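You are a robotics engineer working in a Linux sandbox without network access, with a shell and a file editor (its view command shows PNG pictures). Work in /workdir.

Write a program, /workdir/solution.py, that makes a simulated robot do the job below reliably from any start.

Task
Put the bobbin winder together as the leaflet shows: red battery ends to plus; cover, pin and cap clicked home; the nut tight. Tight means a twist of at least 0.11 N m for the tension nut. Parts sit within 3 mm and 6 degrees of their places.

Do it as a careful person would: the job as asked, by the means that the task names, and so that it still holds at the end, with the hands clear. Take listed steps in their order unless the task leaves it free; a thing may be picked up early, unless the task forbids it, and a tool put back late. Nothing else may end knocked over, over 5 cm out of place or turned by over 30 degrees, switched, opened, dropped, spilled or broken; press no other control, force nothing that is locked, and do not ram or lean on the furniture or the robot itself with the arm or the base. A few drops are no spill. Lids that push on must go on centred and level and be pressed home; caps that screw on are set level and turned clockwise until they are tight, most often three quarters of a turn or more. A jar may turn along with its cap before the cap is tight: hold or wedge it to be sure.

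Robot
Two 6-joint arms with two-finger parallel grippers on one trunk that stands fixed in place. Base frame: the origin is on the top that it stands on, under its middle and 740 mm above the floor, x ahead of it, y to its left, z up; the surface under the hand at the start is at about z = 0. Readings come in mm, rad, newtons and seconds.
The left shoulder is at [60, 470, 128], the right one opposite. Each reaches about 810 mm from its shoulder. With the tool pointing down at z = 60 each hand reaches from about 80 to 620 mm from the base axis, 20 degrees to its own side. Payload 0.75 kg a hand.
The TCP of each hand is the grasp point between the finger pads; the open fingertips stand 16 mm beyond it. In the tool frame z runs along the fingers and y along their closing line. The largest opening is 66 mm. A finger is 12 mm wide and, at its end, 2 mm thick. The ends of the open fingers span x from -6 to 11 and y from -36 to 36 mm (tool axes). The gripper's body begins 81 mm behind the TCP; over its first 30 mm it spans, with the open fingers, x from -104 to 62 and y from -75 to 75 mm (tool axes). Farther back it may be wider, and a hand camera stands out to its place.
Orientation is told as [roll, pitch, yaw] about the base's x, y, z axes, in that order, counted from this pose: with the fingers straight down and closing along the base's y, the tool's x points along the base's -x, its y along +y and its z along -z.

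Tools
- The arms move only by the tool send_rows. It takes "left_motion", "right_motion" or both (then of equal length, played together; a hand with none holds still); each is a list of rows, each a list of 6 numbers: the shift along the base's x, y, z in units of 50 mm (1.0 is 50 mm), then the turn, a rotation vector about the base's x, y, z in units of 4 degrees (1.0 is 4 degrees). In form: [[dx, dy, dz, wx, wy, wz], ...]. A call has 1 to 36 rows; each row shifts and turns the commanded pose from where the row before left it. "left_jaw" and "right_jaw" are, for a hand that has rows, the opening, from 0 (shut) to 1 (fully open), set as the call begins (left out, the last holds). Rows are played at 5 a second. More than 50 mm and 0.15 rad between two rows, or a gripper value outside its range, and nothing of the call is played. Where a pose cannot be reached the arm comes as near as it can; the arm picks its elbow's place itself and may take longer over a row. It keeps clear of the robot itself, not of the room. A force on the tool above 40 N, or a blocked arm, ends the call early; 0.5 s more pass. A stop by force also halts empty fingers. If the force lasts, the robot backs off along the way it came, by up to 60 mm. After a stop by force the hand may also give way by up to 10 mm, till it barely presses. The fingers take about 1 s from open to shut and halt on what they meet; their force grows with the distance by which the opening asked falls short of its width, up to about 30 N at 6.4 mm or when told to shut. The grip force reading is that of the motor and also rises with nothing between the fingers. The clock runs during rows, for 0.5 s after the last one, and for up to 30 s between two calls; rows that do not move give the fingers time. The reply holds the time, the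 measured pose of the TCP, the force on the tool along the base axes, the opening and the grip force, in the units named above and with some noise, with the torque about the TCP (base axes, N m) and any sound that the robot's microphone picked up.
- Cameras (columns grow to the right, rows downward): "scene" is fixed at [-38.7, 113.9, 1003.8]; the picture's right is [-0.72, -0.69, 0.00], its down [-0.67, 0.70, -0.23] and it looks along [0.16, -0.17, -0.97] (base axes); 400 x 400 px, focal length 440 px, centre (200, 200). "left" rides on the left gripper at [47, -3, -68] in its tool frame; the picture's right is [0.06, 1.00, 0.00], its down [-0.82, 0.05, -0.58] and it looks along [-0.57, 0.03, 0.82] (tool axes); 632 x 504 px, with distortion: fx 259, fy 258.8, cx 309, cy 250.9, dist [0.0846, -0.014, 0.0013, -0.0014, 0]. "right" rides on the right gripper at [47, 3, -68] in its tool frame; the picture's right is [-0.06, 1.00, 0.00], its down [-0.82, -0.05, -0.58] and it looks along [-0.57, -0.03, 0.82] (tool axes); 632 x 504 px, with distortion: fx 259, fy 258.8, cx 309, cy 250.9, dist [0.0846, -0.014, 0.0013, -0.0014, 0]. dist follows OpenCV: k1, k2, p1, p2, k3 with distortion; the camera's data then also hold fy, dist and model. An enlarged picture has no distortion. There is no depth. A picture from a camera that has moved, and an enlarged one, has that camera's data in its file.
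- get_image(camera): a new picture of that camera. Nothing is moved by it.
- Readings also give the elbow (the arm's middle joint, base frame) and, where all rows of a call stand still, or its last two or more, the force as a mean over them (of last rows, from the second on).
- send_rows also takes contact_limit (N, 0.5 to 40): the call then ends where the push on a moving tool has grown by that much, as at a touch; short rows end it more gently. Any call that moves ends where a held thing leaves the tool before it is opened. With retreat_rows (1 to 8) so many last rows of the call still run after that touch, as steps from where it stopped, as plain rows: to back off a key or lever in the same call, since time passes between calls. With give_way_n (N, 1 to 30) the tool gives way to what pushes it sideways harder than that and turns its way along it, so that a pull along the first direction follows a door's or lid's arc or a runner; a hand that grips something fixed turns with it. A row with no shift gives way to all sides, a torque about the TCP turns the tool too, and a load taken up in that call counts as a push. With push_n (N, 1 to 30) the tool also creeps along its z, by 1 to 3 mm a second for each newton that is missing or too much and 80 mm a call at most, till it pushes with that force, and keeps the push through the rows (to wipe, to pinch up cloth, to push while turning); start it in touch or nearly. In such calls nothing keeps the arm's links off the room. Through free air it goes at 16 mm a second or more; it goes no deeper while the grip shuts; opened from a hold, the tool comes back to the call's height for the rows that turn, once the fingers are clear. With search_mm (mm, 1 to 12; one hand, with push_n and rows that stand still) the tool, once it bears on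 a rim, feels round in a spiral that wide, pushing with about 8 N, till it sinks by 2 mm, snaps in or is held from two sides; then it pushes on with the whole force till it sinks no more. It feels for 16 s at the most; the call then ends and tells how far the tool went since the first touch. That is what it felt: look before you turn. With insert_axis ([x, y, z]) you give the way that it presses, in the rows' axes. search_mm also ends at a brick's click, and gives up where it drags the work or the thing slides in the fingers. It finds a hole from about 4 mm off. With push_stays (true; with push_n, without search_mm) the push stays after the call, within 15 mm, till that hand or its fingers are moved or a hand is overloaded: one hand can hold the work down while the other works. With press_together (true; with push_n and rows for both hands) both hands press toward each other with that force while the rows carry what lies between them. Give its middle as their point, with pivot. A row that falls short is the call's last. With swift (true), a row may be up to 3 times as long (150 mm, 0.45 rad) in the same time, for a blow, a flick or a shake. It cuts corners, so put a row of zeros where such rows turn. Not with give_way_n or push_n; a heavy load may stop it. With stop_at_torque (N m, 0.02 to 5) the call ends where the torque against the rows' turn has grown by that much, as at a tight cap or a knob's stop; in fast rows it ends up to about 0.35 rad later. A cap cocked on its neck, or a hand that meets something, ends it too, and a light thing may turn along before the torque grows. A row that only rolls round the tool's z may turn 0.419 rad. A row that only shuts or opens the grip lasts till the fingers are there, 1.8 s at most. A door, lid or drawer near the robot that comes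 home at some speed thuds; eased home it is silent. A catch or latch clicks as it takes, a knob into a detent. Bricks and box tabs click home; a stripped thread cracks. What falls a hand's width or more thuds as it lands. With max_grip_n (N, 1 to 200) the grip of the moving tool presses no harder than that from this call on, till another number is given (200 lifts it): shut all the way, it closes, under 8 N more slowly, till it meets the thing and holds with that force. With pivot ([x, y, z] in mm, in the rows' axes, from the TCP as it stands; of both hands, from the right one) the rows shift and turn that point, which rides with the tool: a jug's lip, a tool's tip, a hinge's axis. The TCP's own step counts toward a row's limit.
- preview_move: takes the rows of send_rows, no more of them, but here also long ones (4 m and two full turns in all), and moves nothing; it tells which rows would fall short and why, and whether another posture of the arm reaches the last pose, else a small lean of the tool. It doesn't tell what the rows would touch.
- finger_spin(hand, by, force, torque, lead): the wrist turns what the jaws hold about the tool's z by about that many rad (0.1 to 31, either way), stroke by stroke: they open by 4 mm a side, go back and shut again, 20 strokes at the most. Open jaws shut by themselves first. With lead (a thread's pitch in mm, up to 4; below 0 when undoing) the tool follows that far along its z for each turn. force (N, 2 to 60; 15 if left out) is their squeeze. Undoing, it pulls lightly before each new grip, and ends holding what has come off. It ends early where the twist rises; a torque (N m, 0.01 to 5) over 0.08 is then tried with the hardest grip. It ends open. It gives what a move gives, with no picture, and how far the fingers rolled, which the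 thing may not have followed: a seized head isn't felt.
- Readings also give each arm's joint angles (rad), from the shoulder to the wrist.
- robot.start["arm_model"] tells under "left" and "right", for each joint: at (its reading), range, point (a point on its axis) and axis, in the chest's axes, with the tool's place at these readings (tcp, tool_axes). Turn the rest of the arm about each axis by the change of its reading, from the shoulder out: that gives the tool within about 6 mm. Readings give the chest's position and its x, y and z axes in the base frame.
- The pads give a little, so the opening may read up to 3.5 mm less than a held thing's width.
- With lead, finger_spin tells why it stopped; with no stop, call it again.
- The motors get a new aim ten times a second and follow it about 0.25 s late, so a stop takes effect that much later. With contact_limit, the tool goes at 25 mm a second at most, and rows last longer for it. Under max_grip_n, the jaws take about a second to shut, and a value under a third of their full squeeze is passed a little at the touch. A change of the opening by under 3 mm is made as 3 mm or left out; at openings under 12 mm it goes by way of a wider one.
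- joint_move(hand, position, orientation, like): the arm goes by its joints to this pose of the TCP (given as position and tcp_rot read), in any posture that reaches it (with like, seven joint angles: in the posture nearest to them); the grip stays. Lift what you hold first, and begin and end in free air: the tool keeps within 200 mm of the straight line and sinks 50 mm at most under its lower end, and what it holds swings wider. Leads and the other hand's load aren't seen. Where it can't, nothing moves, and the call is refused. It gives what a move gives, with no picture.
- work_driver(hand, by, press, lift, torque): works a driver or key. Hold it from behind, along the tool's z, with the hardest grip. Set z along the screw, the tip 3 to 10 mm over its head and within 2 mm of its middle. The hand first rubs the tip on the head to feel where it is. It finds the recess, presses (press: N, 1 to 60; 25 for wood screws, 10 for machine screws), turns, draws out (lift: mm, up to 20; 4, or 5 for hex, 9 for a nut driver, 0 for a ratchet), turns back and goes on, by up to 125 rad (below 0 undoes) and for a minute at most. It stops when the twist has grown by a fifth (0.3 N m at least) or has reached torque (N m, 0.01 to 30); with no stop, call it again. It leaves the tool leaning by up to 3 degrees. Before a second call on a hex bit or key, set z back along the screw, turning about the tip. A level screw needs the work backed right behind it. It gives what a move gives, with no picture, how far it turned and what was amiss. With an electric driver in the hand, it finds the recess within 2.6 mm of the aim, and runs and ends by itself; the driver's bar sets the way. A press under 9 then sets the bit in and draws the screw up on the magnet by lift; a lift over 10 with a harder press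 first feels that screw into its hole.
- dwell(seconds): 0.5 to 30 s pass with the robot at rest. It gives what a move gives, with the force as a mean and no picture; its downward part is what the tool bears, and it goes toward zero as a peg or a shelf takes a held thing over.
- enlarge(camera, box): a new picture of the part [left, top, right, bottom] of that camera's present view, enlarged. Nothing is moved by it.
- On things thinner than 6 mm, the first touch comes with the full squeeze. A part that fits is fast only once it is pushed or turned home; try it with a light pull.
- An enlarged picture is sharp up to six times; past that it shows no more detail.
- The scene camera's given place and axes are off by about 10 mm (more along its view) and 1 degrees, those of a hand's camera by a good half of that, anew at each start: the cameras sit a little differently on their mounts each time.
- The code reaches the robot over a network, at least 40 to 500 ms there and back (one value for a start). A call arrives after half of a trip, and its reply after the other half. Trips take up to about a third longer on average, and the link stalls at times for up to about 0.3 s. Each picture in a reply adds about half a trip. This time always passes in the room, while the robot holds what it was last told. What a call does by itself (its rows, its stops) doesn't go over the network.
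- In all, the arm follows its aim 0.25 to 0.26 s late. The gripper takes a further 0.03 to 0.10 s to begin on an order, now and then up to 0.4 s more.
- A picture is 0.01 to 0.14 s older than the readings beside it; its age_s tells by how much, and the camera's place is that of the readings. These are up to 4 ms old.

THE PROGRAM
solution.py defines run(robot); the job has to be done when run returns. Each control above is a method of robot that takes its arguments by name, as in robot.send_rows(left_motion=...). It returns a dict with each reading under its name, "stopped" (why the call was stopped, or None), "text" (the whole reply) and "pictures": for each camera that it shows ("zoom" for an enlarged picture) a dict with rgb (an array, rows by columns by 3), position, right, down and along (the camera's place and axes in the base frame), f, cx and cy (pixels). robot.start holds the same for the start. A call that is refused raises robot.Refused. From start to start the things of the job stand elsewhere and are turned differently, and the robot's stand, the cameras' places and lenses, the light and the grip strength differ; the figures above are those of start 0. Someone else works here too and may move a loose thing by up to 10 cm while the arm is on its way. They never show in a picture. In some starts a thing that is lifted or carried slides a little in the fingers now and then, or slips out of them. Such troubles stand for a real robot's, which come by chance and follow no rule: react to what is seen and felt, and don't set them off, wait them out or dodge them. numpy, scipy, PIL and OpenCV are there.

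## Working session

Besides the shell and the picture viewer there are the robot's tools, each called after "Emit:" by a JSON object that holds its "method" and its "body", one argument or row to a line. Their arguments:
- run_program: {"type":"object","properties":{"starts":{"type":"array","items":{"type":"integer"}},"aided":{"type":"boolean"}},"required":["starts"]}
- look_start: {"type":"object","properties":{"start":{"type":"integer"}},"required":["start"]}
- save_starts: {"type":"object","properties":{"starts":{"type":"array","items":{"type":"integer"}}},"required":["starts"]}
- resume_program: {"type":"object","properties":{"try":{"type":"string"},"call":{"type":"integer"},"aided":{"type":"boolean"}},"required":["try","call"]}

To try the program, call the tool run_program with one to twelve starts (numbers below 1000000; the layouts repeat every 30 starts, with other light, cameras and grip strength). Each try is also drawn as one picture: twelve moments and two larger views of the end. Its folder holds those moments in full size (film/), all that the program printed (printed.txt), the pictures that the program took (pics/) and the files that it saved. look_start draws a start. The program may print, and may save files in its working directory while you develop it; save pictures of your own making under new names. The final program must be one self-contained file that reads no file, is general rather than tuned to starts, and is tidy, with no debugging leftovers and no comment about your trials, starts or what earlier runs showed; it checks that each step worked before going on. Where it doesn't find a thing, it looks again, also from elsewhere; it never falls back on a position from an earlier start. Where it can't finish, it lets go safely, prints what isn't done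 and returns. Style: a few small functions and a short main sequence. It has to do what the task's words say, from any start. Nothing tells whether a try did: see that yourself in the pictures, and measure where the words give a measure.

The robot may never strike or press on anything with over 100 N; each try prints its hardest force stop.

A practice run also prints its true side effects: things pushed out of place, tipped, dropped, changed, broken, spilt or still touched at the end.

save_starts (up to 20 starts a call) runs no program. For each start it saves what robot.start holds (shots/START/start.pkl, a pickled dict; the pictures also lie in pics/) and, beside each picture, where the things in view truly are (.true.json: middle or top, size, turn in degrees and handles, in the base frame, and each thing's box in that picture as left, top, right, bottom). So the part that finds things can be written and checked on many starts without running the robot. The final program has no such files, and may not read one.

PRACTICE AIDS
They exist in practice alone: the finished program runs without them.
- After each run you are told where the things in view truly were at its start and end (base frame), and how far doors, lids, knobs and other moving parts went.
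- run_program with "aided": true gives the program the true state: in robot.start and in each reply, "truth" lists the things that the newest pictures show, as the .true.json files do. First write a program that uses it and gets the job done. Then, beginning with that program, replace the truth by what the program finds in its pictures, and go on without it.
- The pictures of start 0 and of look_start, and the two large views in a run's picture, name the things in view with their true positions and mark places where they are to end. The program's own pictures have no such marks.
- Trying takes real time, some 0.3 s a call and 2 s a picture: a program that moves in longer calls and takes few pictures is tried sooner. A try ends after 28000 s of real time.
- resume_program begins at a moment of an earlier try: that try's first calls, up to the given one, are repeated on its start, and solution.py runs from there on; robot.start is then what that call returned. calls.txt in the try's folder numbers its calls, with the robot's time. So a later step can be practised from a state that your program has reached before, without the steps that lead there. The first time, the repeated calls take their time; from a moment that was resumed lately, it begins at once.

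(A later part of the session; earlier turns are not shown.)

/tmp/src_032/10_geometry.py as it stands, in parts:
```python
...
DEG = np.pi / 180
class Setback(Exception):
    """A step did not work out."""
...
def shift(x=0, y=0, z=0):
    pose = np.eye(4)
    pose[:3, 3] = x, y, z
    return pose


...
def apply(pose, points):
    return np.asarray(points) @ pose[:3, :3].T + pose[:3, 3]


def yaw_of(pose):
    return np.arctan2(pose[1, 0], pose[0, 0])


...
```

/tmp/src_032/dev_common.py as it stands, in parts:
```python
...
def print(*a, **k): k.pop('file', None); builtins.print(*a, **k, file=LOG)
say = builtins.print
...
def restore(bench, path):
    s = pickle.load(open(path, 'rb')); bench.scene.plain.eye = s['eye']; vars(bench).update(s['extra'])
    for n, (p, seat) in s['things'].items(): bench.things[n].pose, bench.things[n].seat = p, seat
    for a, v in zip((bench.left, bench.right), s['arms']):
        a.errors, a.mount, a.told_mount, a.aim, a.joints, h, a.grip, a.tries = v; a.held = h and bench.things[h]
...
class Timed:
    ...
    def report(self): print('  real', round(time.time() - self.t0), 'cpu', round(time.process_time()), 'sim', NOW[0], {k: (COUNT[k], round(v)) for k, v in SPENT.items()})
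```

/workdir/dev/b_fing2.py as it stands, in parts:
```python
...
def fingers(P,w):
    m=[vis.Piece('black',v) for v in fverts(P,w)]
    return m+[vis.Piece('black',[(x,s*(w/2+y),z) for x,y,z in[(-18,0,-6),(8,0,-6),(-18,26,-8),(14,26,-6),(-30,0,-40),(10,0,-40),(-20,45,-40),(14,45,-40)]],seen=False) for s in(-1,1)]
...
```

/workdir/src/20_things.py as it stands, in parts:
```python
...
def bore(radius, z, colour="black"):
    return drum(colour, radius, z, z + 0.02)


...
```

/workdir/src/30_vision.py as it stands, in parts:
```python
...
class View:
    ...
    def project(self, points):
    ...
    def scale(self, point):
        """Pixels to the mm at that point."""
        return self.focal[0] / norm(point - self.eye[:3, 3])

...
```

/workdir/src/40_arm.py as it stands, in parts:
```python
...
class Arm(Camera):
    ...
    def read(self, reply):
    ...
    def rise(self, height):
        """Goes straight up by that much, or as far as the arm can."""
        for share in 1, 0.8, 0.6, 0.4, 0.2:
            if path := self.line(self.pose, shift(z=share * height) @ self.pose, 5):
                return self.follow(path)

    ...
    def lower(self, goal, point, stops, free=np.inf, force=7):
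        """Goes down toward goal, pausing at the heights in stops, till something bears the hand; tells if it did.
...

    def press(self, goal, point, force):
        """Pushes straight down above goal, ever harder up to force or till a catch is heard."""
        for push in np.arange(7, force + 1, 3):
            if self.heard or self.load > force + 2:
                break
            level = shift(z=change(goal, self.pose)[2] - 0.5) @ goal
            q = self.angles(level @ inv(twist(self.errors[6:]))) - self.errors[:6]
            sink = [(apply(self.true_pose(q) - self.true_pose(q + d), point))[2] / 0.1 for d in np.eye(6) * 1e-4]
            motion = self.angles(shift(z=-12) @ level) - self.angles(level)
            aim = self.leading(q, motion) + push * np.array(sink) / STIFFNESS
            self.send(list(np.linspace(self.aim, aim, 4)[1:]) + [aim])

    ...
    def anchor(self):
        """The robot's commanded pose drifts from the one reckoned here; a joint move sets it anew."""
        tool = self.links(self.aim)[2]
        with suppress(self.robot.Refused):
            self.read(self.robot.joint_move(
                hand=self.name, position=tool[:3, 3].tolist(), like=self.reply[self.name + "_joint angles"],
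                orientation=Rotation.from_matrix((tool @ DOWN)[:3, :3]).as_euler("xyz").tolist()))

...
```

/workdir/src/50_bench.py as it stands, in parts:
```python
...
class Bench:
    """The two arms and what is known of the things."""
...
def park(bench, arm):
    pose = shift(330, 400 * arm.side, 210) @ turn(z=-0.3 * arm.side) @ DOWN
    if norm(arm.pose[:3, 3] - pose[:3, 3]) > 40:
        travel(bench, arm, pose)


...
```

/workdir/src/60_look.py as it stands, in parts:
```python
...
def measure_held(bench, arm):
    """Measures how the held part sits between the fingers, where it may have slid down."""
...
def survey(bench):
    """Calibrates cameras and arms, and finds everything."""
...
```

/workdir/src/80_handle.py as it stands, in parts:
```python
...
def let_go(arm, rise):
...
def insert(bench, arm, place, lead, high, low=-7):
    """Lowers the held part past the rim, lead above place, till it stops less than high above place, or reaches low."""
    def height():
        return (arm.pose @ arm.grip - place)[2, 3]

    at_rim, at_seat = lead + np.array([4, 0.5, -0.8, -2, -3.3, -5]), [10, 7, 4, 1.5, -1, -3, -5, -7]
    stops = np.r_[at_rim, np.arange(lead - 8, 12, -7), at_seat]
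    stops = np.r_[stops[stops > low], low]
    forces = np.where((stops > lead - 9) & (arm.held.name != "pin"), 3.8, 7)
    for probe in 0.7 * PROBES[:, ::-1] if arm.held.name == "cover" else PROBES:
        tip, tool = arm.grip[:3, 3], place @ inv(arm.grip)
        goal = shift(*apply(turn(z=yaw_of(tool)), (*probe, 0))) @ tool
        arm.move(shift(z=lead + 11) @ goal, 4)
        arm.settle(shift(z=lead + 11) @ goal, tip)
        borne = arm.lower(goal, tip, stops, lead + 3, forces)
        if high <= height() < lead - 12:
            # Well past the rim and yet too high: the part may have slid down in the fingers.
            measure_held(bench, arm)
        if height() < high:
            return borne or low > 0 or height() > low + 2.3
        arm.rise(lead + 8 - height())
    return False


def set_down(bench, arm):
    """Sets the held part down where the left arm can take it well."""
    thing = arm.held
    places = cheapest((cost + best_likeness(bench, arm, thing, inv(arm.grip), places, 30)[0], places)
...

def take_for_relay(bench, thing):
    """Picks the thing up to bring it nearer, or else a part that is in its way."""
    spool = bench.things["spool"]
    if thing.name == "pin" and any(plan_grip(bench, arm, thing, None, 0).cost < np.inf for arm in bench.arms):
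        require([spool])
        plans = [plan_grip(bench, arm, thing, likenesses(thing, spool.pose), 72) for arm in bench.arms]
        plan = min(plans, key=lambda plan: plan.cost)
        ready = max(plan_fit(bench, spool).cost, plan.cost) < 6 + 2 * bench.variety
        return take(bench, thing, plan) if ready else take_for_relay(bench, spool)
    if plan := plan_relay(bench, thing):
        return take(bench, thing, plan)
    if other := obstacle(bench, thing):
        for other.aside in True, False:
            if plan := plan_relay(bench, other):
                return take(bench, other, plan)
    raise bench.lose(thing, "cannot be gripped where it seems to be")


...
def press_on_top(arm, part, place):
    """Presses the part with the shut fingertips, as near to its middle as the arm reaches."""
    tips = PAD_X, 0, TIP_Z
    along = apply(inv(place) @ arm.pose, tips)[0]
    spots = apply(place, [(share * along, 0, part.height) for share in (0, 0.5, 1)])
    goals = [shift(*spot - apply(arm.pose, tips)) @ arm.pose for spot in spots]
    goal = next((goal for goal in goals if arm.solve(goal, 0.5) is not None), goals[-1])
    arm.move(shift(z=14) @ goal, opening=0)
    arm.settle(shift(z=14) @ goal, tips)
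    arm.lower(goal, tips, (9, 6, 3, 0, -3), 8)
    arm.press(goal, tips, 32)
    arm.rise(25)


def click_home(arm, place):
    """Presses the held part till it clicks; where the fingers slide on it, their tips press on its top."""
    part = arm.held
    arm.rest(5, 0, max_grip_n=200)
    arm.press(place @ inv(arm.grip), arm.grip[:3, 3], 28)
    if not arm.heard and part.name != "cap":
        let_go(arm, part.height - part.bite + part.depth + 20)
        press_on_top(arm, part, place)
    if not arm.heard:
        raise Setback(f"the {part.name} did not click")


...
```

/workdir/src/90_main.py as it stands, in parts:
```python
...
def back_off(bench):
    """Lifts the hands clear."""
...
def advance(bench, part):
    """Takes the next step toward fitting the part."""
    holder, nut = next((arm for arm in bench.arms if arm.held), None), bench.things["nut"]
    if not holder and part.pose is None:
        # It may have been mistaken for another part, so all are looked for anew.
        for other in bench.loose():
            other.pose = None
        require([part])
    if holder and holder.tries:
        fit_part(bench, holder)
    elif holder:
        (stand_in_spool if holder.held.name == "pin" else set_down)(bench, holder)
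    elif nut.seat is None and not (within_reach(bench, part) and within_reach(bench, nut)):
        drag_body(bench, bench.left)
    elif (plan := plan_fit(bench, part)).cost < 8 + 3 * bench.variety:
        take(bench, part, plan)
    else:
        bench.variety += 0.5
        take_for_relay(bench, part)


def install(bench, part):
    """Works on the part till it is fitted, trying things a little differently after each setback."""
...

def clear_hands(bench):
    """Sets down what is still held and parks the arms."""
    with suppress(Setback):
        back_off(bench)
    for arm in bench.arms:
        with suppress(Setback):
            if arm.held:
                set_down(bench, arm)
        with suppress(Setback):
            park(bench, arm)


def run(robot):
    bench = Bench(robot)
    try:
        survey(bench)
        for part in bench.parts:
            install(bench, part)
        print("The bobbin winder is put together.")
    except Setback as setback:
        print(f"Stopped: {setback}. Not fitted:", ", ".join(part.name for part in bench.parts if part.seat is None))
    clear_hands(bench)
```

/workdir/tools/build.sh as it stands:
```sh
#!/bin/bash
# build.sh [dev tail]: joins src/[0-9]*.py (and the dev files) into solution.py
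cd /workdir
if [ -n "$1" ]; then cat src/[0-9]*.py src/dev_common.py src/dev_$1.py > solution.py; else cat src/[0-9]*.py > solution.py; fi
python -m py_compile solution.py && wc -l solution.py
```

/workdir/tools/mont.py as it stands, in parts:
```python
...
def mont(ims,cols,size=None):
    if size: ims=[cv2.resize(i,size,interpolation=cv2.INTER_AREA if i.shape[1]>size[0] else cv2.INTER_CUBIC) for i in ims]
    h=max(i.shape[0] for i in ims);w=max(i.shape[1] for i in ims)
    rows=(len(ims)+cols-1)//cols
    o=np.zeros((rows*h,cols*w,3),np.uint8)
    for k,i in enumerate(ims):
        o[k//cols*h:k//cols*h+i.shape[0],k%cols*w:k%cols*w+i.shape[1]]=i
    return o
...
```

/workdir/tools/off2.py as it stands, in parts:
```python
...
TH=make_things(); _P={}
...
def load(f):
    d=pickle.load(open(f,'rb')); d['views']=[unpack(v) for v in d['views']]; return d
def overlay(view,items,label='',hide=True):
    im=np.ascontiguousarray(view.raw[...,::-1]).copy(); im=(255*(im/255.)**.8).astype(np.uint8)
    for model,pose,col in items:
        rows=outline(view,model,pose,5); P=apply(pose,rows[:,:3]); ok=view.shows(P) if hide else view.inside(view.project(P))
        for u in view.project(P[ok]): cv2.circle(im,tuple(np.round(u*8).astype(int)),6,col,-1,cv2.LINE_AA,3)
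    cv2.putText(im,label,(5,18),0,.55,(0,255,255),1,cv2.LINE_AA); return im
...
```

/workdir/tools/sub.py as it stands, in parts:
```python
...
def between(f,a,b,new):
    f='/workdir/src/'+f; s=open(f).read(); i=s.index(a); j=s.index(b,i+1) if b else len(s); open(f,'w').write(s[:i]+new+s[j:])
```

```bash
cd /workdir; cat > /tmp/pr.py <<'E'
import glob,re,collections
out=collections.defaultdict(list)
for f in sorted(glob.glob('runs/03[1-3]_start*/log.txt')):
    L=open(f).read().split('\n'); part=None; seq=None
    for l in L:
        if l.startswith('-- advance') or l.startswith('install') or l.strip().startswith('press'):
            if seq: out[part].append((f[5:-8].replace('_start','/'),seq))
            seq=None
            if l.startswith('--'): part=l[11:].split(' call')[0]
        elif 'measure_body' in l and seq is None: seq=[]
        elif l.strip().startswith('lower') and seq is not None:
            m=re.findall(r',(-?[\d.]+)\|(-?\d+)\)',l); seq.append(float(m[-1][0]))
for k,v in out.items():
    print(k,sorted(collections.Counter(len(s) for _,s in v).items()))
    print('   ',' | '.join(n+' '+','.join('%.0f'%h for h in s) for n,s in v if len(s)>(1 if 'batt' in k else 2)))
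E
python /tmp/pr.py
```

```text
first battery [(1, 40), (3, 1), (11, 1)]
    031/60 10,11,0 | 033/89 11,9,6,6,6,5,5,5,5,4,5
second battery [(1, 34), (3, 1), (10, 1), (11, 1)]
    032/75 11,8,-0 | 033/89 9,6,6,6,6,7,4,6,5,4,6 | 033/89 9,10,3,8,8,8,5,6,4,3
cover [(1, 27), (2, 2), (3, 6), (4, 1), (7, 1)]
    031/58 7,7,1 | 031/59 7,7,7,8,8,8,1 | 031/60 7,6,1 | 031/72 8,7,2 | 031/80 8,8,2 | 033/78 6,6,-0 | 033/79 8,8,8,2 | 033/89 4,10,1
pin [(1, 35)]
    
rest [(1, 35)]
    
spool [(1, 34), (4, 1)]
    031/74 77,77,77,1
cap [(1, 34), (11, 1)]
    032/67 20,20,20,20,20,20,20,20,20,20,19
first disc [(1, 31), (2, 1), (5, 2), (11, 3)]
    033/102 38,36,37,37,37,37,37,38,37,37,37 | 033/102 38,38,38,38,38,37,38,38,38,38,38 | 033/102 38,37,38,38,38,36,38,36,37,36,36 | 033/103 37,38,38,38,0 | 033/84 37,37,38,38,0
second disc [(1, 27), (2, 2), (3, 2), (4, 1), (5, 2), (11, 2)]
    031/60 33,32,33,33,6 | 031/72 34,33,34,34,6 | 031/80 34,34,34,34,34,34,33,34,33,33,32 | 031/80 29,28,32,32,31,29,32,29,32,32,30 | 031/85 34,34,5 | 032/63 32,32,33,4 | 033/89 32,34,3
spring [(1, 32), (2, 2)]
    
nut [(1, 30), (3, 2), (6, 1)]
    031/58 15,15,6 | 031/72 15,15,15,14,14,4 | 032/65 14,16,6
bobbin [(1, 29), (2, 1), (3, 2), (4, 1)]
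    032/70 13,14,-0 | 033/103 14,13,15,-1 | 033/89 14,16,-0
```

```bash
cd /workdir; sed -n '/install cap/,/install first disc/p' runs/033_start102/log.txt | grep -v "^search" | cut -c1-200 | awk '/lower l/{n++; if(n>3 && length($0)>75){print substr($0,1,10) substr($0,length($0)-40); next}} {print}' | tail -92
```

```text
-- advance first disc call 485 t=847
    width 23.8 25 25.0
  [075] measure_held l first disc q=0.84 s=0.9 at (238.6,232.9,126.4) tilt 0.9 d=(1.4,0,0.7,-0.2,0.3,0)
  [076] measure_body l  q=0.88 s=0.3 at (237.2,198.6,-0.6) tilt 0.1 d=(-0.3,0,-1.8,0,-0.2,0.1)
  [077] measure_post l  q=0.83 s=1.0 at (237.8,233.2,83.5) tilt 0.1 d=(0,-0.3,0,0,0,0)
    lower l (0.3,0.0,42.6|2) (0.3,0.4,39.5|2) (0.1,0.4,38.1|4) (0.3,0.2,37.6|11)
    lower l (0.3,0.2,42.3|3) (0.4,0.2,39.1|3) (0.3,-0.1,37.5|2) (0.2,0.0,37.1|2) (0.4,-0.4,36.7|6) (-0.1,-0.5,36.2|9)
    lower 8.8|2) (0.3,0.2,37.3|5) (0.3,0.1,37.2|10)
    lower .5|2) (1.0,-0.5,38.1|3) (0.8,-0.2,37.4|9)
    lower 8.3|3) (0.9,0.9,37.3|5) (1.0,0.7,37.2|11)
    lower 39.0|3) (1.6,0.4,37.5|3) (1.5,0.4,37.2|7)
    lower 39.5|3) (1.3,0.6,37.9|3) (1.4,0.6,37.2|9)
    lower 39.1|3) (1.7,0.5,38.0|2) (1.7,0.6,37.7|9)
    lower 8.6|3) (2.0,0.9,37.3|2) (1.9,1.0,37.1|10)
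    lower 39.2|2) (1.8,0.9,38.0|2) (1.7,1.0,37.1|8)
    lower 38.8|2) (1.5,1.2,37.7|3) (1.4,1.3,37.3|7)
SETBACK the first disc does not go into its seat
Trying again: the first disc does not go into its seat.
-- advance first disc call 640 t=1088
    width 23.8 25 25.4
  [078] measure_held l first disc q=0.81 s=0.9 at (302.1,36.1,40) tilt 0.2 d=(-0.3,-0.1,0.6,0,-0.3,0)
    lower l (-1.2,-0.1,12.2|2) (-0.6,-0.7,5.6|9) (-0.6,-0.7,5.5|15)
set_down left  t=1104 cpu=111 call=649
-- advance first disc call 649 t=1104
take fit left first disc 2.0 lean 0 t=1104 cpu=112
  [079] measure l first disc q=0.73 s=1.0 at (303.1,36,0) tilt 0.0 d=(0.2,1.9,0,0,0,0)
    lower l (-0.5,0.2,10.2|2) (-0.0,-0.6,2.9|3) (0.1,-0.2,1.6|11)
    width 23.8 25 25.0
-- advance first disc call 660 t=1122
    width 23.8 25 25.2
  [080] measure_held l first disc q=0.90 s=0.9 at (239.9,232.3,125.7) tilt 0.3 d=(0.8,0,1.2,0.2,-0.4,0)
  [081] measure_body l  q=0.93 s=0.3 at (237.3,198.5,-0.4) tilt 0.2 d=(0,0.1,0.1,0.2,0.3,-0.1)
  [082] measure_post l  q=0.53 s=1.0 at (237.7,233.1,83.5) tilt 0.2 d=(-0.3,0,0,0,0,0)
    lower l (0.7,-0.5,42.5|3) (-0.1,0.4,38.9|4) (0.3,0.3,38.2|9)
    lower 38.9|3) (0.6,0.0,37.9|4) (0.5,0.1,37.7|7)
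    lower l (0.1,0.0,42.5|2) (0.6,-0.4,39.5|3) (0.0,0.2,38.1|9)
    lower l (0.9,-0.1,42.3|3) (1.0,0.7,39.1|2) (0.6,0.6,38.1|9)
    lower l (0.8,0.3,41.8|3) (0.5,0.6,39.4|3) (0.6,0.4,38.1|7)
    lower .1|2) (1.5,-0.0,37.1|4) (1.2,-0.3,36.8|7)
    lower l (1.3,0.3,42.4|2) (1.2,0.8,38.5|2) (1.3,0.7,38.1|9)
    lower l (1.9,0.5,42.5|3) (1.2,1.4,38.7|3) (1.5,0.9,37.7|7)
    lower l (1.3,0.7,41.6|2) (1.5,0.6,38.6|2) (1.7,0.5,38.1|8)
    lower l (2.3,0.5,42.0|3) (1.3,1.3,38.8|4) (1.5,1.0,37.8|9)
    lower l (2.4,0.6,42.3|4) (1.9,0.3,38.8|3) (2.0,0.2,37.8|9)
SETBACK the first disc does not go into its seat
Trying again: the first disc does not go into its seat.
-- advance first disc call 799 t=1341
    width 23.8 25 25.7
  [083] measure_held l first disc q=0.91 s=0.9 at (254,34.3,38) tilt 0.2 d=(-0.1,0,-0.3,0,-0.3,0)
    lower 4.1|1) (0.0,-0.3,0.9|5) (0.1,-0.4,0.6|10)
set_down left  t=1362 cpu=116 call=809
-- advance first disc call 809 t=1362
take fit left first disc 1.8 lean 0 t=1362 cpu=116
  [084] measure l first disc q=0.82 s=1.0 at (253.6,35.2,0) tilt 0.0 d=(-0.5,-0.4,0,0,0,0)
    lower l (-0.0,0.6,10.6|2) (0.3,-0.3,2.5|3) (0.4,-0.4,1.3|9)
    width 23.9 25 25.1
-- advance first disc call 818 t=1376
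    width 23.9 25 24.9
  [085] measure_held l first disc q=0.93 s=0.9 at (239.4,232.2,125.2) tilt 0.3 d=(0.5,-0.1,0.9,0.2,-0.5,0)
  [086] measure_body l  q=0.88 s=0.3 at (237.1,198.6,-0.4) tilt 0.2 d=(0.2,-0.1,0,0.1,-0.2,0)
  [087] measure_post l  q=0.63 s=1.0 at (237.6,233.2,83.5) tilt 0.2 d=(-0.1,0.1,0,0,0,0)
    lower l (0.6,-0.5,43.2|2) (0.3,-0.1,39.6|2) (-0.0,0.2,38.2|8)
    lower 8.2|2) (0.0,0.3,37.0|5) (-0.3,0.1,36.6|8)
    lower l (0.4,-0.0,42.9|3) (0.4,0.1,39.4|2) (0.1,0.2,38.1|9)
    lower 8.8|3) (0.7,0.3,38.3|3) (0.7,0.5,38.0|10)
    lower l (0.8,0.2,42.5|2) (1.0,0.0,38.8|3) (0.9,0.1,37.9|7)
    lower 37.9|2) (1.6,0.4,36.8|5) (1.4,0.1,36.5|8)
    lower 9.1|4) (1.4,1.0,37.9|5) (1.5,1.0,37.7|10)
    lower 39.8|2) (1.2,0.6,38.3|2) (1.0,0.7,36.2|9)
    lower 7.4|4) (1.4,0.9,37.3|5) (2.1,0.1,36.6|10)
    lower 7.9|3) (1.6,0.8,36.6|5) (1.6,0.6,36.4|10)
    lower .1|4) (2.0,-0.1,36.8|5) (2.2,-0.3,36.5|8)
SETBACK the first disc does not go into its seat
Trying again: the first disc does not go into its seat.
-- advance first disc call 974 t=1616
    width 23.9 25 24.9
  [088] measure_held l first disc q=0.71 s=0.9 at (255,37.4,40.9) tilt 0.1 d=(-0.7,-0.2,1.7,0,-0.2,0)
    lower 5.0|5) (0.7,-0.5,3.5|5) (0.6,-0.4,2.7|12)
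set_down left  t=1635 cpu=120 call=984
-- advance first disc call 984 t=1635
take fit left first disc 2.8 lean 0 t=1635 cpu=121
  [089] measure l first disc q=0.75 s=1.0 at (255.7,36.1,0) tilt 0.0 d=(0.1,1.2,0,0,0,0)
    lower l (0.2,-0.2,9.7|2) (0.1,-0.1,2.3|2) (0.1,0.0,1.4|8)
    width 23.8 25 24.7
-- advance first disc call 995 t=1652
    width 23.8 25 25.1
  [090] measure_held l first disc q=0.93 s=0.9 at (238,233.5,125) tilt 0.4 d=(1,-0.1,1,0.1,-0.4,0)
  [091] measure_body l  q=0.90 s=0.2 at (237,198.2,0.6) tilt 0.3 d=(0.2,0.4,1,0,-0.2,0.1)
  [092] measure_post l  q=0.93 s=1.0 at (237.6,232.9,84.5) tilt 0.3 d=(0.1,0,0,0,0,0)
    lower .3,16.3|2) (0.5,1.0,10.8|2) (0.7,0.9,7.1|
  [093] measure l first disc q=0.91 s=0.9 at (238.2,232.5,46.3) tilt 0.3 d=(0.6,-0.3,-0.2,0,0,0)
install first disc  t=1694 cpu=123 call=1024
```

```bash
cd /workdir; cat > /tmp/v1.py <<'E'
exec(open('/workdir/tools/off2.py').read())
ims=[]
for n in (75,80,85,90,77,82,87,92):
    d=load(f'runs/033_start102/f{n:03d}.pkl'); v=d['views'][-1]; held=d['kind']=='measure_held'
    model=TH['first disc'].model if held else [bore(3,-1,'metal'),bore(2,0,'metal')]
    print(n,'tool yaw',round(yaw_of(d['tool'])/DEG),'in tool',(inv(d['tool'])@d['pose'])[:3,3],v.joints)
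    c=v.project(d['pose'][:3,3]); h=int((20 if held else 9)*v.scale(d['pose'][:3,3]))
    ims.append(cv2.resize(cv2.getRectSubPix(overlay(v,[(model,d['pose'],(255,0,255))]),(2*h,2*h),(float(c[0]),float(c[1]))),(300,300),interpolation=cv2.INTER_CUBIC))
cv2.imwrite('/tmp/m.png',mont(ims,4))
E
python /tmp/v1.py
```

```text
75 tool yaw 67 in tool [ 0.76  0.01 12.77] [-0.97 -0.14  2.03  0.12  1.28  0.97]
80 tool yaw -22 in tool [ 2.23 -0.04 16.33] [-0.95 -0.16  2.05  0.09  1.26  2.57]
85 tool yaw -7 in tool [ 2.61 -0.07 16.38] [-0.96 -0.17  2.05  0.1   1.26  2.29]
90 tool yaw -173 in tool [ 1.22 -0.06 16.33] [-0.93 -0.14  2.02  0.07  1.3  -1.08]
77 tool yaw 67 in tool [20.35 -0.78 31.03] [-1.02 -0.08  2.05  0.11  1.19  0.92]
82 tool yaw -22 in tool [20.41  0.55 33.49] [-0.99 -0.19  2.16  0.1   1.18  2.52]
87 tool yaw -7 in tool [20.52  0.76 34.23] [-1.01 -0.18  2.16  0.1   1.17  2.23]
92 tool yaw -172 in tool [21.03 -0.33 31.8 ] [-0.87 -0.07  2.04  0.07  1.22 -1.02]
```

View /tmp/m.png

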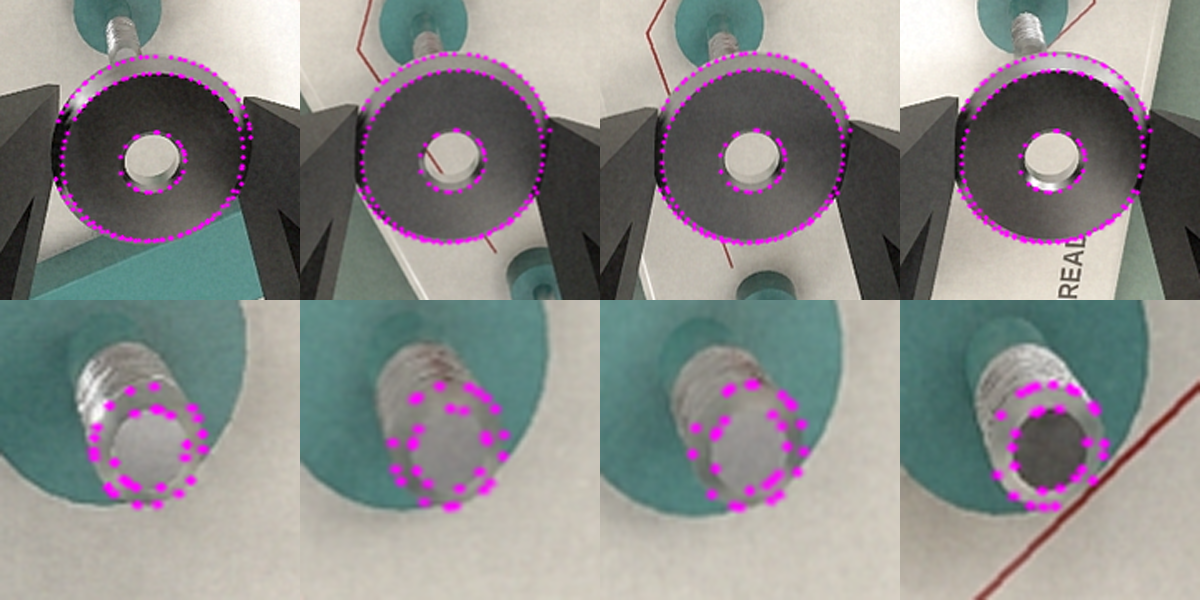

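```bash
cd /workdir; rm -rf /tmp/src_033; cp -r src /tmp/src_033; grep -n "drag_body" runs/033*/log.txt | cut -c1-100; cat > /tmp/e3.py <<'E'
import sys; sys.path.insert(0,'tools'); from sub import *
sub('80_handle.py','''        arm.rise(lead + 8 - height())
    return False
''','''        arm.rise(lead + 8 - height())
        arm.anchor()
        if arm.held.symmetry == "roll":
            # A battery that meets a contact with one end turns in the fingers.
            measure_held(bench, arm)
    return False
''')
sub('40_arm.py','''    def press(self, goal, point, force):
        """Pushes straight down above goal, ever harder up to force or till a catch is heard."""
        for push in np.arange(7, force + 1, 3):
            if self.heard or self.load > force + 2:
''','''    def press(self, goal, point, force):
        """Pushes straight down above goal, ever harder till the load passes force or a catch is heard."""
        for push in range(7, 32, 2):
            if self.heard or self.load > force:
''')
sub('80_handle.py','arm.press(goal, tips, 32)','arm.press(goal, tips, 30)')
sub('80_handle.py','arm.grip[:3, 3], 28)','arm.grip[:3, 3], 26)')
E
python /tmp/e3.py; sed -n '/^survey/,/install second battery/p' runs/033_start84/log.txt | grep -v "^search\|width" | cut -c1-170 | tail -32
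```

```text
runs/033_start103/log.txt:48:drag_body left  t=247 cpu=82 call=147
runs/033_start87/log.txt:40:drag_body left  t=196 cpu=72 call=105
take relay left second battery 2.9 lean 10 t=258 cpu=79
  [039] measure l second battery q=0.92 s=1.0 at (164.1,45.4,0.2) tilt 0.0 d=(-1.6,-0.6,0.2,0,0,-0.1)
    lower l (0.0,0.5,13.9|2) (-0.6,-0.5,2.4|2) (-0.2,-0.8,-0.6|2)
-- advance second battery call 198 t=299
  [040] measure_held l second battery q=0.90 s=0.9 at (244,36.4,40.5) tilt 0.6 d=(-0.2,-0.1,1.5,0,0.6,-0.2)
    lower l (0.6,0.8,11.5|2) (0.7,-0.1,3.3|0) (0.7,-0.5,1.9|6)
set_down left  t=313 cpu=80 call=207
-- advance second battery call 207 t=313
take fit left second battery 6.4 lean 10 t=313 cpu=81
  [041] measure l second battery q=0.99 s=1.0 at (244,36.5,0.1) tilt 0.0 d=(0.6,1.5,0.1,0,0,0)
    lower l (0.0,0.1,14.4|2) (0.2,-0.4,2.2|3) (0.5,-0.6,0.1|2)
-- advance second battery call 218 t=331
  [042] measure_held l second battery q=0.86 s=0.8 at (102.6,128.3,91.1) tilt 15.5 d=(-0.4,0,2.3,0,-2.6,0.1)
SETBACK the left arm cannot go straight there
Trying again: the left arm cannot go straight there.
-- advance second battery call 223 t=346
SETBACK the second battery cannot be brought there as it is held
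Trying again: the second battery cannot be brought there as it is held.
-- advance second battery call 224 t=348
  [043] measure_held l second battery q=0.93 s=0.8 at (253.2,34.1,38.3) tilt 14.9 d=(-0.4,-0.1,-0.7,0,0.8,0.3)
    lower l (-1.0,-0.0,11.6|1) (0.3,-0.4,3.3|2) (0.2,-0.9,2.9|5) (0.4,-1.1,2.2|7)
set_down left  t=363 cpu=84 call=234
-- advance second battery call 234 t=363
take fit left second battery 6.5 lean 27 t=363 cpu=84
  [044] measure l second battery q=1.00 s=1.0 at (254.8,35,0.4) tilt 0.0 d=(-0.3,-2,0.2,0,0,-0.3)
    lower l (0.4,-0.9,14.3|2) (-0.7,0.3,2.8|7)
-- advance second battery call 242 t=374
  [045] measure_held l second battery q=0.91 s=0.8 at (99.8,127.5,90.9) tilt 25.0 d=(1.5,0.1,1.2,0,0,0)
  [046] measure_body l  q=0.82 s=0.2 at (167.2,170.2,0.1) tilt 0.3 d=(-0.9,0.6,-0.3,-0.1,0.4,0.3)
    lower l (0.6,-0.2,16.2|2) (-0.8,0.0,12.3|2) (-1.1,0.2,10.6|2) (-1.2,-0.1,9.6|2) (-1.2,0.2,9.1|2) (-0.4,-0.7,7.6|3) (0.1,-0.9,4.6|2) (-0.2,-0.9,2.7|5) (0.1,-0.5,-0.0|7
  [047] measure l second battery q=0.95 s=0.8 at (101.9,125.5,36.7) tilt 25.0 d=(0.5,0.6,0,0,0,-0.4)
install second battery  t=400 cpu=86 call=265
```

```bash
cd /workdir; cat > /tmp/tq.py <<'E'
import glob,re,numpy as np
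for f in sorted(glob.glob('runs/03[1-3]_start*/log.txt')):
    R=[(float(a),float(z),float(t),float(w),ok=='True') for a,z,t,w,ok in re.findall(r'roll (-?[\d.]+) z=([\d.]+) tq=(-?[\d.]+) w=([\d.]+) (\w+)',open(f).read())]
    if not R: continue
    k=max(i for i,r in enumerate(R) if not r[4])
    fw=[r[2] for r in R[:k] if r[3]<29 and r[0]>2.7]; bk=[r[2] for r in R[:k] if r[3]>29 and r[0]<-2.7]; T=R[k+2:]
    print(f[5:-8].replace('_start','/'),'n',len(fw),'free %.2f %.2f'%(np.mean(fw),np.mean(bk)),'steps',len(T),'turn %.2f'%(T[-1][0]-T[0][0]),'last3 %.2f'%np.mean([r[2] for r in T[-3:]]),'net %.2f'%(np.mean([r[2] for r in T[-3:]])-np.mean(fw)))
E
python /tmp/tq.py | paste - - | cut -c1-170
```

```text
031/116 n 6 free 0.00 -0.01 steps 6 turn 0.16 last3 0.23 net 0.23	031/58 n 6 free 0.03 0.01 steps 7 turn 0.20 last3 0.24 net 0.21
031/59 n 6 free 0.04 0.01 steps 7 turn 0.20 last3 0.24 net 0.20	031/60 n 7 free 0.04 -0.00 steps 9 turn 0.29 last3 0.18 net 0.14
031/61 n 7 free 0.04 -0.01 steps 7 turn 0.21 last3 0.24 net 0.20	031/72 n 6 free -0.01 0.01 steps 8 turn 0.25 last3 0.24 net 0.24
031/73 n 7 free 0.02 -0.01 steps 6 turn 0.18 last3 0.21 net 0.19	031/74 n 6 free 0.03 0.01 steps 6 turn 0.17 last3 0.24 net 0.21
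031/85 n 6 free 0.03 -0.00 steps 8 turn 0.23 last3 0.23 net 0.20	031/86 n 7 free 0.03 0.00 steps 9 turn 0.27 last3 0.23 net 0.20
032/106 n 7 free 0.02 -0.00 steps 9 turn 0.28 last3 0.24 net 0.22	032/62 n 7 free 0.02 -0.00 steps 10 turn 0.31 last3 0.22 net 0.20
032/63 n 6 free 0.04 -0.02 steps 7 turn 0.21 last3 0.22 net 0.18	032/64 n 7 free 0.02 0.01 steps 10 turn 0.31 last3 0.22 net 0.19
032/65 n 7 free 0.05 0.00 steps 10 turn 0.31 last3 0.22 net 0.17	032/66 n 7 free 0.04 0.00 steps 10 turn 0.30 last3 0.22 net 0.18
032/67 n 7 free 0.00 0.01 steps 7 turn 0.22 last3 0.21 net 0.21	032/68 n 7 free 0.03 -0.00 steps 9 turn 0.27 last3 0.23 net 0.19
032/70 n 7 free 0.02 -0.02 steps 9 turn 0.28 last3 0.21 net 0.19	032/71 n 6 free 0.04 0.01 steps 6 turn 0.18 last3 0.22 net 0.18
032/75 n 6 free 0.02 -0.01 steps 6 turn 0.17 last3 0.22 net 0.20	033/102 n 6 free 0.02 -0.00 steps 9 turn 0.29 last3 0.22 net 0.19
033/103 n 7 free 0.04 -0.01 steps 6 turn 0.17 last3 0.27 net 0.22	033/77 n 7 free 0.02 -0.02 steps 6 turn 0.18 last3 0.25 net 0.23
033/78 n 7 free 0.03 -0.01 steps 11 turn 0.34 last3 0.23 net 0.21	033/79 n 7 free 0.04 -0.03 steps 7 turn 0.20 last3 0.23 net 0.20
033/81 n 6 free 0.02 -0.01 steps 6 turn 0.16 last3 0.29 net 0.27	033/82 n 7 free 0.02 -0.01 steps 7 turn 0.20 last3 0.20 net 0.18
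033/83 n 6 free 0.03 0.01 steps 8 turn 0.24 last3 0.21 net 0.17	033/84 n 7 free 0.02 -0.00 steps 11 turn 0.35 last3 0.24 net 0.22
033/87 n 7 free 0.04 -0.02 steps 9 turn 0.28 last3 0.22 net 0.18	033/89 n 6 free 0.05 -0.00 steps 6 turn 0.17 last3 0.24 net 0.20
033/90 n 7 free 0.04 -0.02 steps 10 turn 0.31 last3 0.23 net 0.19	
```

```bash
cd /workdir; cat > /tmp/e4.py <<'E'
import sys; sys.path.insert(0,'tools'); from sub import *
sub('80_handle.py','''def take_for_relay(bench, thing):''','''def put_down(bench, arm):
    (stand_in_spool if arm.held.name == "pin" else set_down)(bench, arm)


def take_for_relay(bench, thing):''')
sub('90_main.py','''        (stand_in_spool if holder.held.name == "pin" else set_down)(bench, holder)
''','''        put_down(bench, holder)
''')
between('90_main.py','def clear_hands(',None,'''def clear_hands(bench):
    """Parks the arms; what is still held is put down, if need be on the table under the parked hand."""
    with suppress(Setback):
        back_off(bench)
    for arm in bench.arms:
        with suppress(Setback):
            if arm.held:
                put_down(bench, arm)
        with suppress(Setback):
            park(bench, arm)
            if arm.held:
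                height = apply(arm.pose @ arm.grip, arm.held.corners)[:, 2].min()
                arm.lower(shift(z=-height) @ arm.pose, arm.grip[:3, 3], (12, 4, 1, -2, -5), 3, 4)
                let_go(arm, 120)


def run(robot):
    bench = Bench(robot)
    try:
        survey(bench)
        for part in bench.parts:
            install(bench, part)
        print("The bobbin winder is put together.")
    except Setback as setback:
        print(f"Stopped: {setback}. Not fitted:", ", ".join(part.name for part in bench.parts if part.seat is None))
    finally:
        clear_hands(bench)
''')
E
python /tmp/e4.py; grep -n "^-- advance\|^take" runs/033_start77/log.txt | head -5; cat src/dev_t4.py
```

```text
37:-- advance first battery call 91 t=113
38:take fit left first battery 2.1 lean 0 t=113 cpu=53
42:-- advance first battery call 100 t=174
49:-- advance second battery call 128 t=212
50:take fit left second battery 2.1 lean 0 t=212 cpu=55
def run(robot):
    robot = Timed(robot); bench = Bench(robot); arm = bench.left; park(bench, bench.right); D = []
    def show(tag):
        print(tag, ((arm.aim - arm.joints) * 1000).round(1), change(arm.links(arm.joints)[2], arm.links(arm.aim)[2])[:3] @ R, np.array(arm.reply['left_force']) @ R, np.array(arm.reply['left_wrist_torque']) @ R)
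    for r, head, yaw in (500, -60, -1), (330, -55, -2):
        P = shift(60, 470, 190) @ turn(z=head * DEG) @ shift(r) @ turn(z=yaw - head * DEG) @ DOWN; R = turn(z=head * DEG)[:3, :3]
        travel(bench, arm, shift(z=40) @ P); arm.anchor(); show('anchor')
        def cycle(tag):
            for s in 1, -1:
                q = arm.solve(P); d = s * np.array([1, 1, 1, 1, 1, 1.]) * .04
                arm.send([q - d] * 2); arm.send(list(np.linspace(q - d, q, 9))); show(f'{r} {tag} {s}')
        cycle('fresh')
        rng = np.random.default_rng(0)
        for k in range(25):
            q = arm.solve(P); arm.send([q + rng.normal(0, .008, 6)] * 3)
        cycle('after 25')
        arm.anchor(); cycle('anchored')
    robot.report()
```

```bash
cd /workdir; cat > src/dev_t5.py <<'E'

def set_down(bench, arm): raise Setback('no room (forced)')
def run(robot):
    robot = Timed(robot); bench = Bench(robot)
    restore(bench, '/workdir/runs/033_start77/s0100.pkl')
    try: clear_hands(bench)
    except Exception as e:
        print(traceback.format_exc()); say('failed', repr(e))
    robot.report()
E
tools/build.sh t5
```

```text
1852 solution.py
```

Emit:
{"method": "resume_program", "body": {
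  "try": "033_start77",
  "call": 100
}}

```text
start 77: the program crashed; ended at 174 s after 0 calls; force stops 0; side effects: bw cell0 is still touched; picture: runs/034_start77/film.png
truly, at the start (base frame, mm): bobbin winder body middle [267.0, 165.0, 42.0], turned -125.0 degrees; battery middle [240.0, -54.0, 15.0], turned 132.0 degrees; battery middle [185.0, -54.0, 15.0], turned 132.0 degrees; spool rest middle [366.0, -107.0, 19.0], turned -89.0 degrees; piecing thread spool middle [556.0, -239.0, 28.0], turned -170.0 degrees; tension disc middle [300.0, -43.0, 18.0], turned -89.0 degrees; tension disc middle [301.0, -93.0, 18.0], turned -89.0 degrees; large bobbin middle [302.0, -243.0, 20.0], turned -89.0 degrees; battery cover middle [212.0, -194.0, 18.0], turned -89.0 degrees; spool pin middle [367.0, -242.0, 57.0], turned -89.0 degrees; spool cap middle [411.0, -331.0, 8.0], turned 53.0 degrees; tension nut middle [259.0, -149.0, 16.0], turned -168.0 degrees; grey parts tray middle [276.0, -143.0, 13.0], turned -89.0 degrees; bobbin winder leaflet middle [582.0, 24.0, 133.0], turned -91.0 degrees
truly, at the end (base frame, mm): bobbin winder body middle [267.0, 165.0, 42.0], turned -125.0 degrees; battery middle [185.0, -54.0, 15.0], turned 122.0 degrees; spool rest middle [366.0, -107.0, 19.0], turned -89.0 degrees; piecing thread spool middle [556.0, -239.0, 28.0], turned -170.0 degrees; tension disc middle [300.0, -43.0, 18.0], turned -90.0 degrees; tension disc middle [301.0, -93.0, 18.0], turned -90.0 degrees; large bobbin middle [302.0, -243.0, 20.0], turned -89.0 degrees; battery cover middle [212.0, -194.0, 18.0], turned -90.0 degrees; spool pin middle [367.0, -242.0, 57.0], turned -89.0 degrees; spool cap middle [411.0,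 -331.0, 8.0], turned 53.0 degrees; tension nut middle [259.0, -149.0, 16.0], turned -168.0 degrees; grey parts tray middle [276.0, -143.0, 13.0], turned -90.0 degrees; bobbin winder leaflet middle [582.0, 24.0, 133.0], turned -91.0 degrees
Traceback (most recent call last):
  File "solution.py", line 1847, in run
    robot = Timed(robot); bench = Bench(robot)
                                  ~~~~~^^^^^^^
  File "solution.py", line 692, in __init__
    self.scene, self.left, self.right = Camera(robot, "scene"), Arm(robot, "left"), Arm(robot, "right")
                                        ~~~~~~^^^^^^^^^^^^^^^^
  File "solution.py", line 439, in __init__
    self.plain = View(robot.start["pictures"][name])
                      ~~~~~~~~~~~~~~~~~~~~~~~^^^^^^
KeyError: 'scene'
```

```bash
cd /workdir; cat > src/dev_t5.py <<'E'

def set_down(bench, arm): raise Setback('no room (forced)')
def run(robot):
    robot = Timed(robot)
    robot.start = dict(robot.start, pictures={c: robot.get_image(camera=c)['pictures'][c] for c in ('scene', 'left', 'right')})
    bench = Bench(robot)
    restore(bench, '/workdir/runs/033_start77/s0100.pkl')
    try: clear_hands(bench)
    except Exception as e:
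        print(traceback.format_exc()); say('failed', repr(e))
    robot.report()
E
tools/build.sh t5
```

```text
1854 solution.py
```

Emit:
{"method": "resume_program", "body": {
  "try": "033_start77",
  "call": 100
}}

```text
start 77: the program ran to its end; ended at 221 s after 16 calls; force stops 0; side effects: none; picture: runs/035_start77/film.png
truly, at the start (base frame, mm): bobbin winder body middle [267.0, 165.0, 42.0], turned -125.0 degrees; battery middle [240.0, -54.0, 15.0], turned 132.0 degrees; battery middle [185.0, -54.0, 15.0], turned 132.0 degrees; spool rest middle [366.0, -107.0, 19.0], turned -89.0 degrees; piecing thread spool middle [556.0, -239.0, 28.0], turned -170.0 degrees; tension disc middle [300.0, -43.0, 18.0], turned -89.0 degrees; tension disc middle [301.0, -93.0, 18.0], turned -89.0 degrees; large bobbin middle [302.0, -243.0, 20.0], turned -89.0 degrees; battery cover middle [212.0, -194.0, 18.0], turned -89.0 degrees; spool pin middle [367.0, -242.0, 57.0], turned -89.0 degrees; spool cap middle [411.0, -331.0, 8.0], turned 53.0 degrees; tension nut middle [259.0, -149.0, 16.0], turned -168.0 degrees; grey parts tray middle [276.0, -143.0, 13.0], turned -89.0 degrees; bobbin winder leaflet middle [582.0, 24.0, 133.0], turned -91.0 degrees
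truly, at the end (base frame, mm): bobbin winder body middle [267.0, 165.0, 42.0], turned -125.0 degrees; battery middle [334.0, 397.0, 7.0], turned -108.0 degrees; battery middle [185.0, -54.0, 15.0], turned 122.0 degrees; spool rest middle [366.0, -107.0, 19.0], turned -89.0 degrees; piecing thread spool middle [556.0, -239.0, 28.0], turned -170.0 degrees; tension disc middle [300.0, -43.0, 18.0], turned -90.0 degrees; tension disc middle [301.0, -93.0, 18.0], turned -90.0 degrees; tension spring middle [242.0, -111.0, 15.0], turned -174.0 degrees; large bobbin middle [302.0, -243.0, 20.0], turned -89.0 degrees; battery cover middle [212.0, -194.0, 18.0], turned -90.0 degrees; spool pin middle [367.0, -242.0, 57.0], turned -89.0 degrees; spool cap middle [411.0, -331.0, 8.0], turned 53.0 degrees; tension nut middle [259.0, -149.0, 16.0], turned -168.0 degrees; grey parts tray middle [276.0, -143.0, 13.0], turned -90.0 degrees; bobbin winder leaflet middle [582.0, 24.0, 133.0], turned -91.0 degrees
182s c5 no room (forced)
```

```bash
cd /workdir; tools/build.sh full
```

```text
1851 solution.py
```

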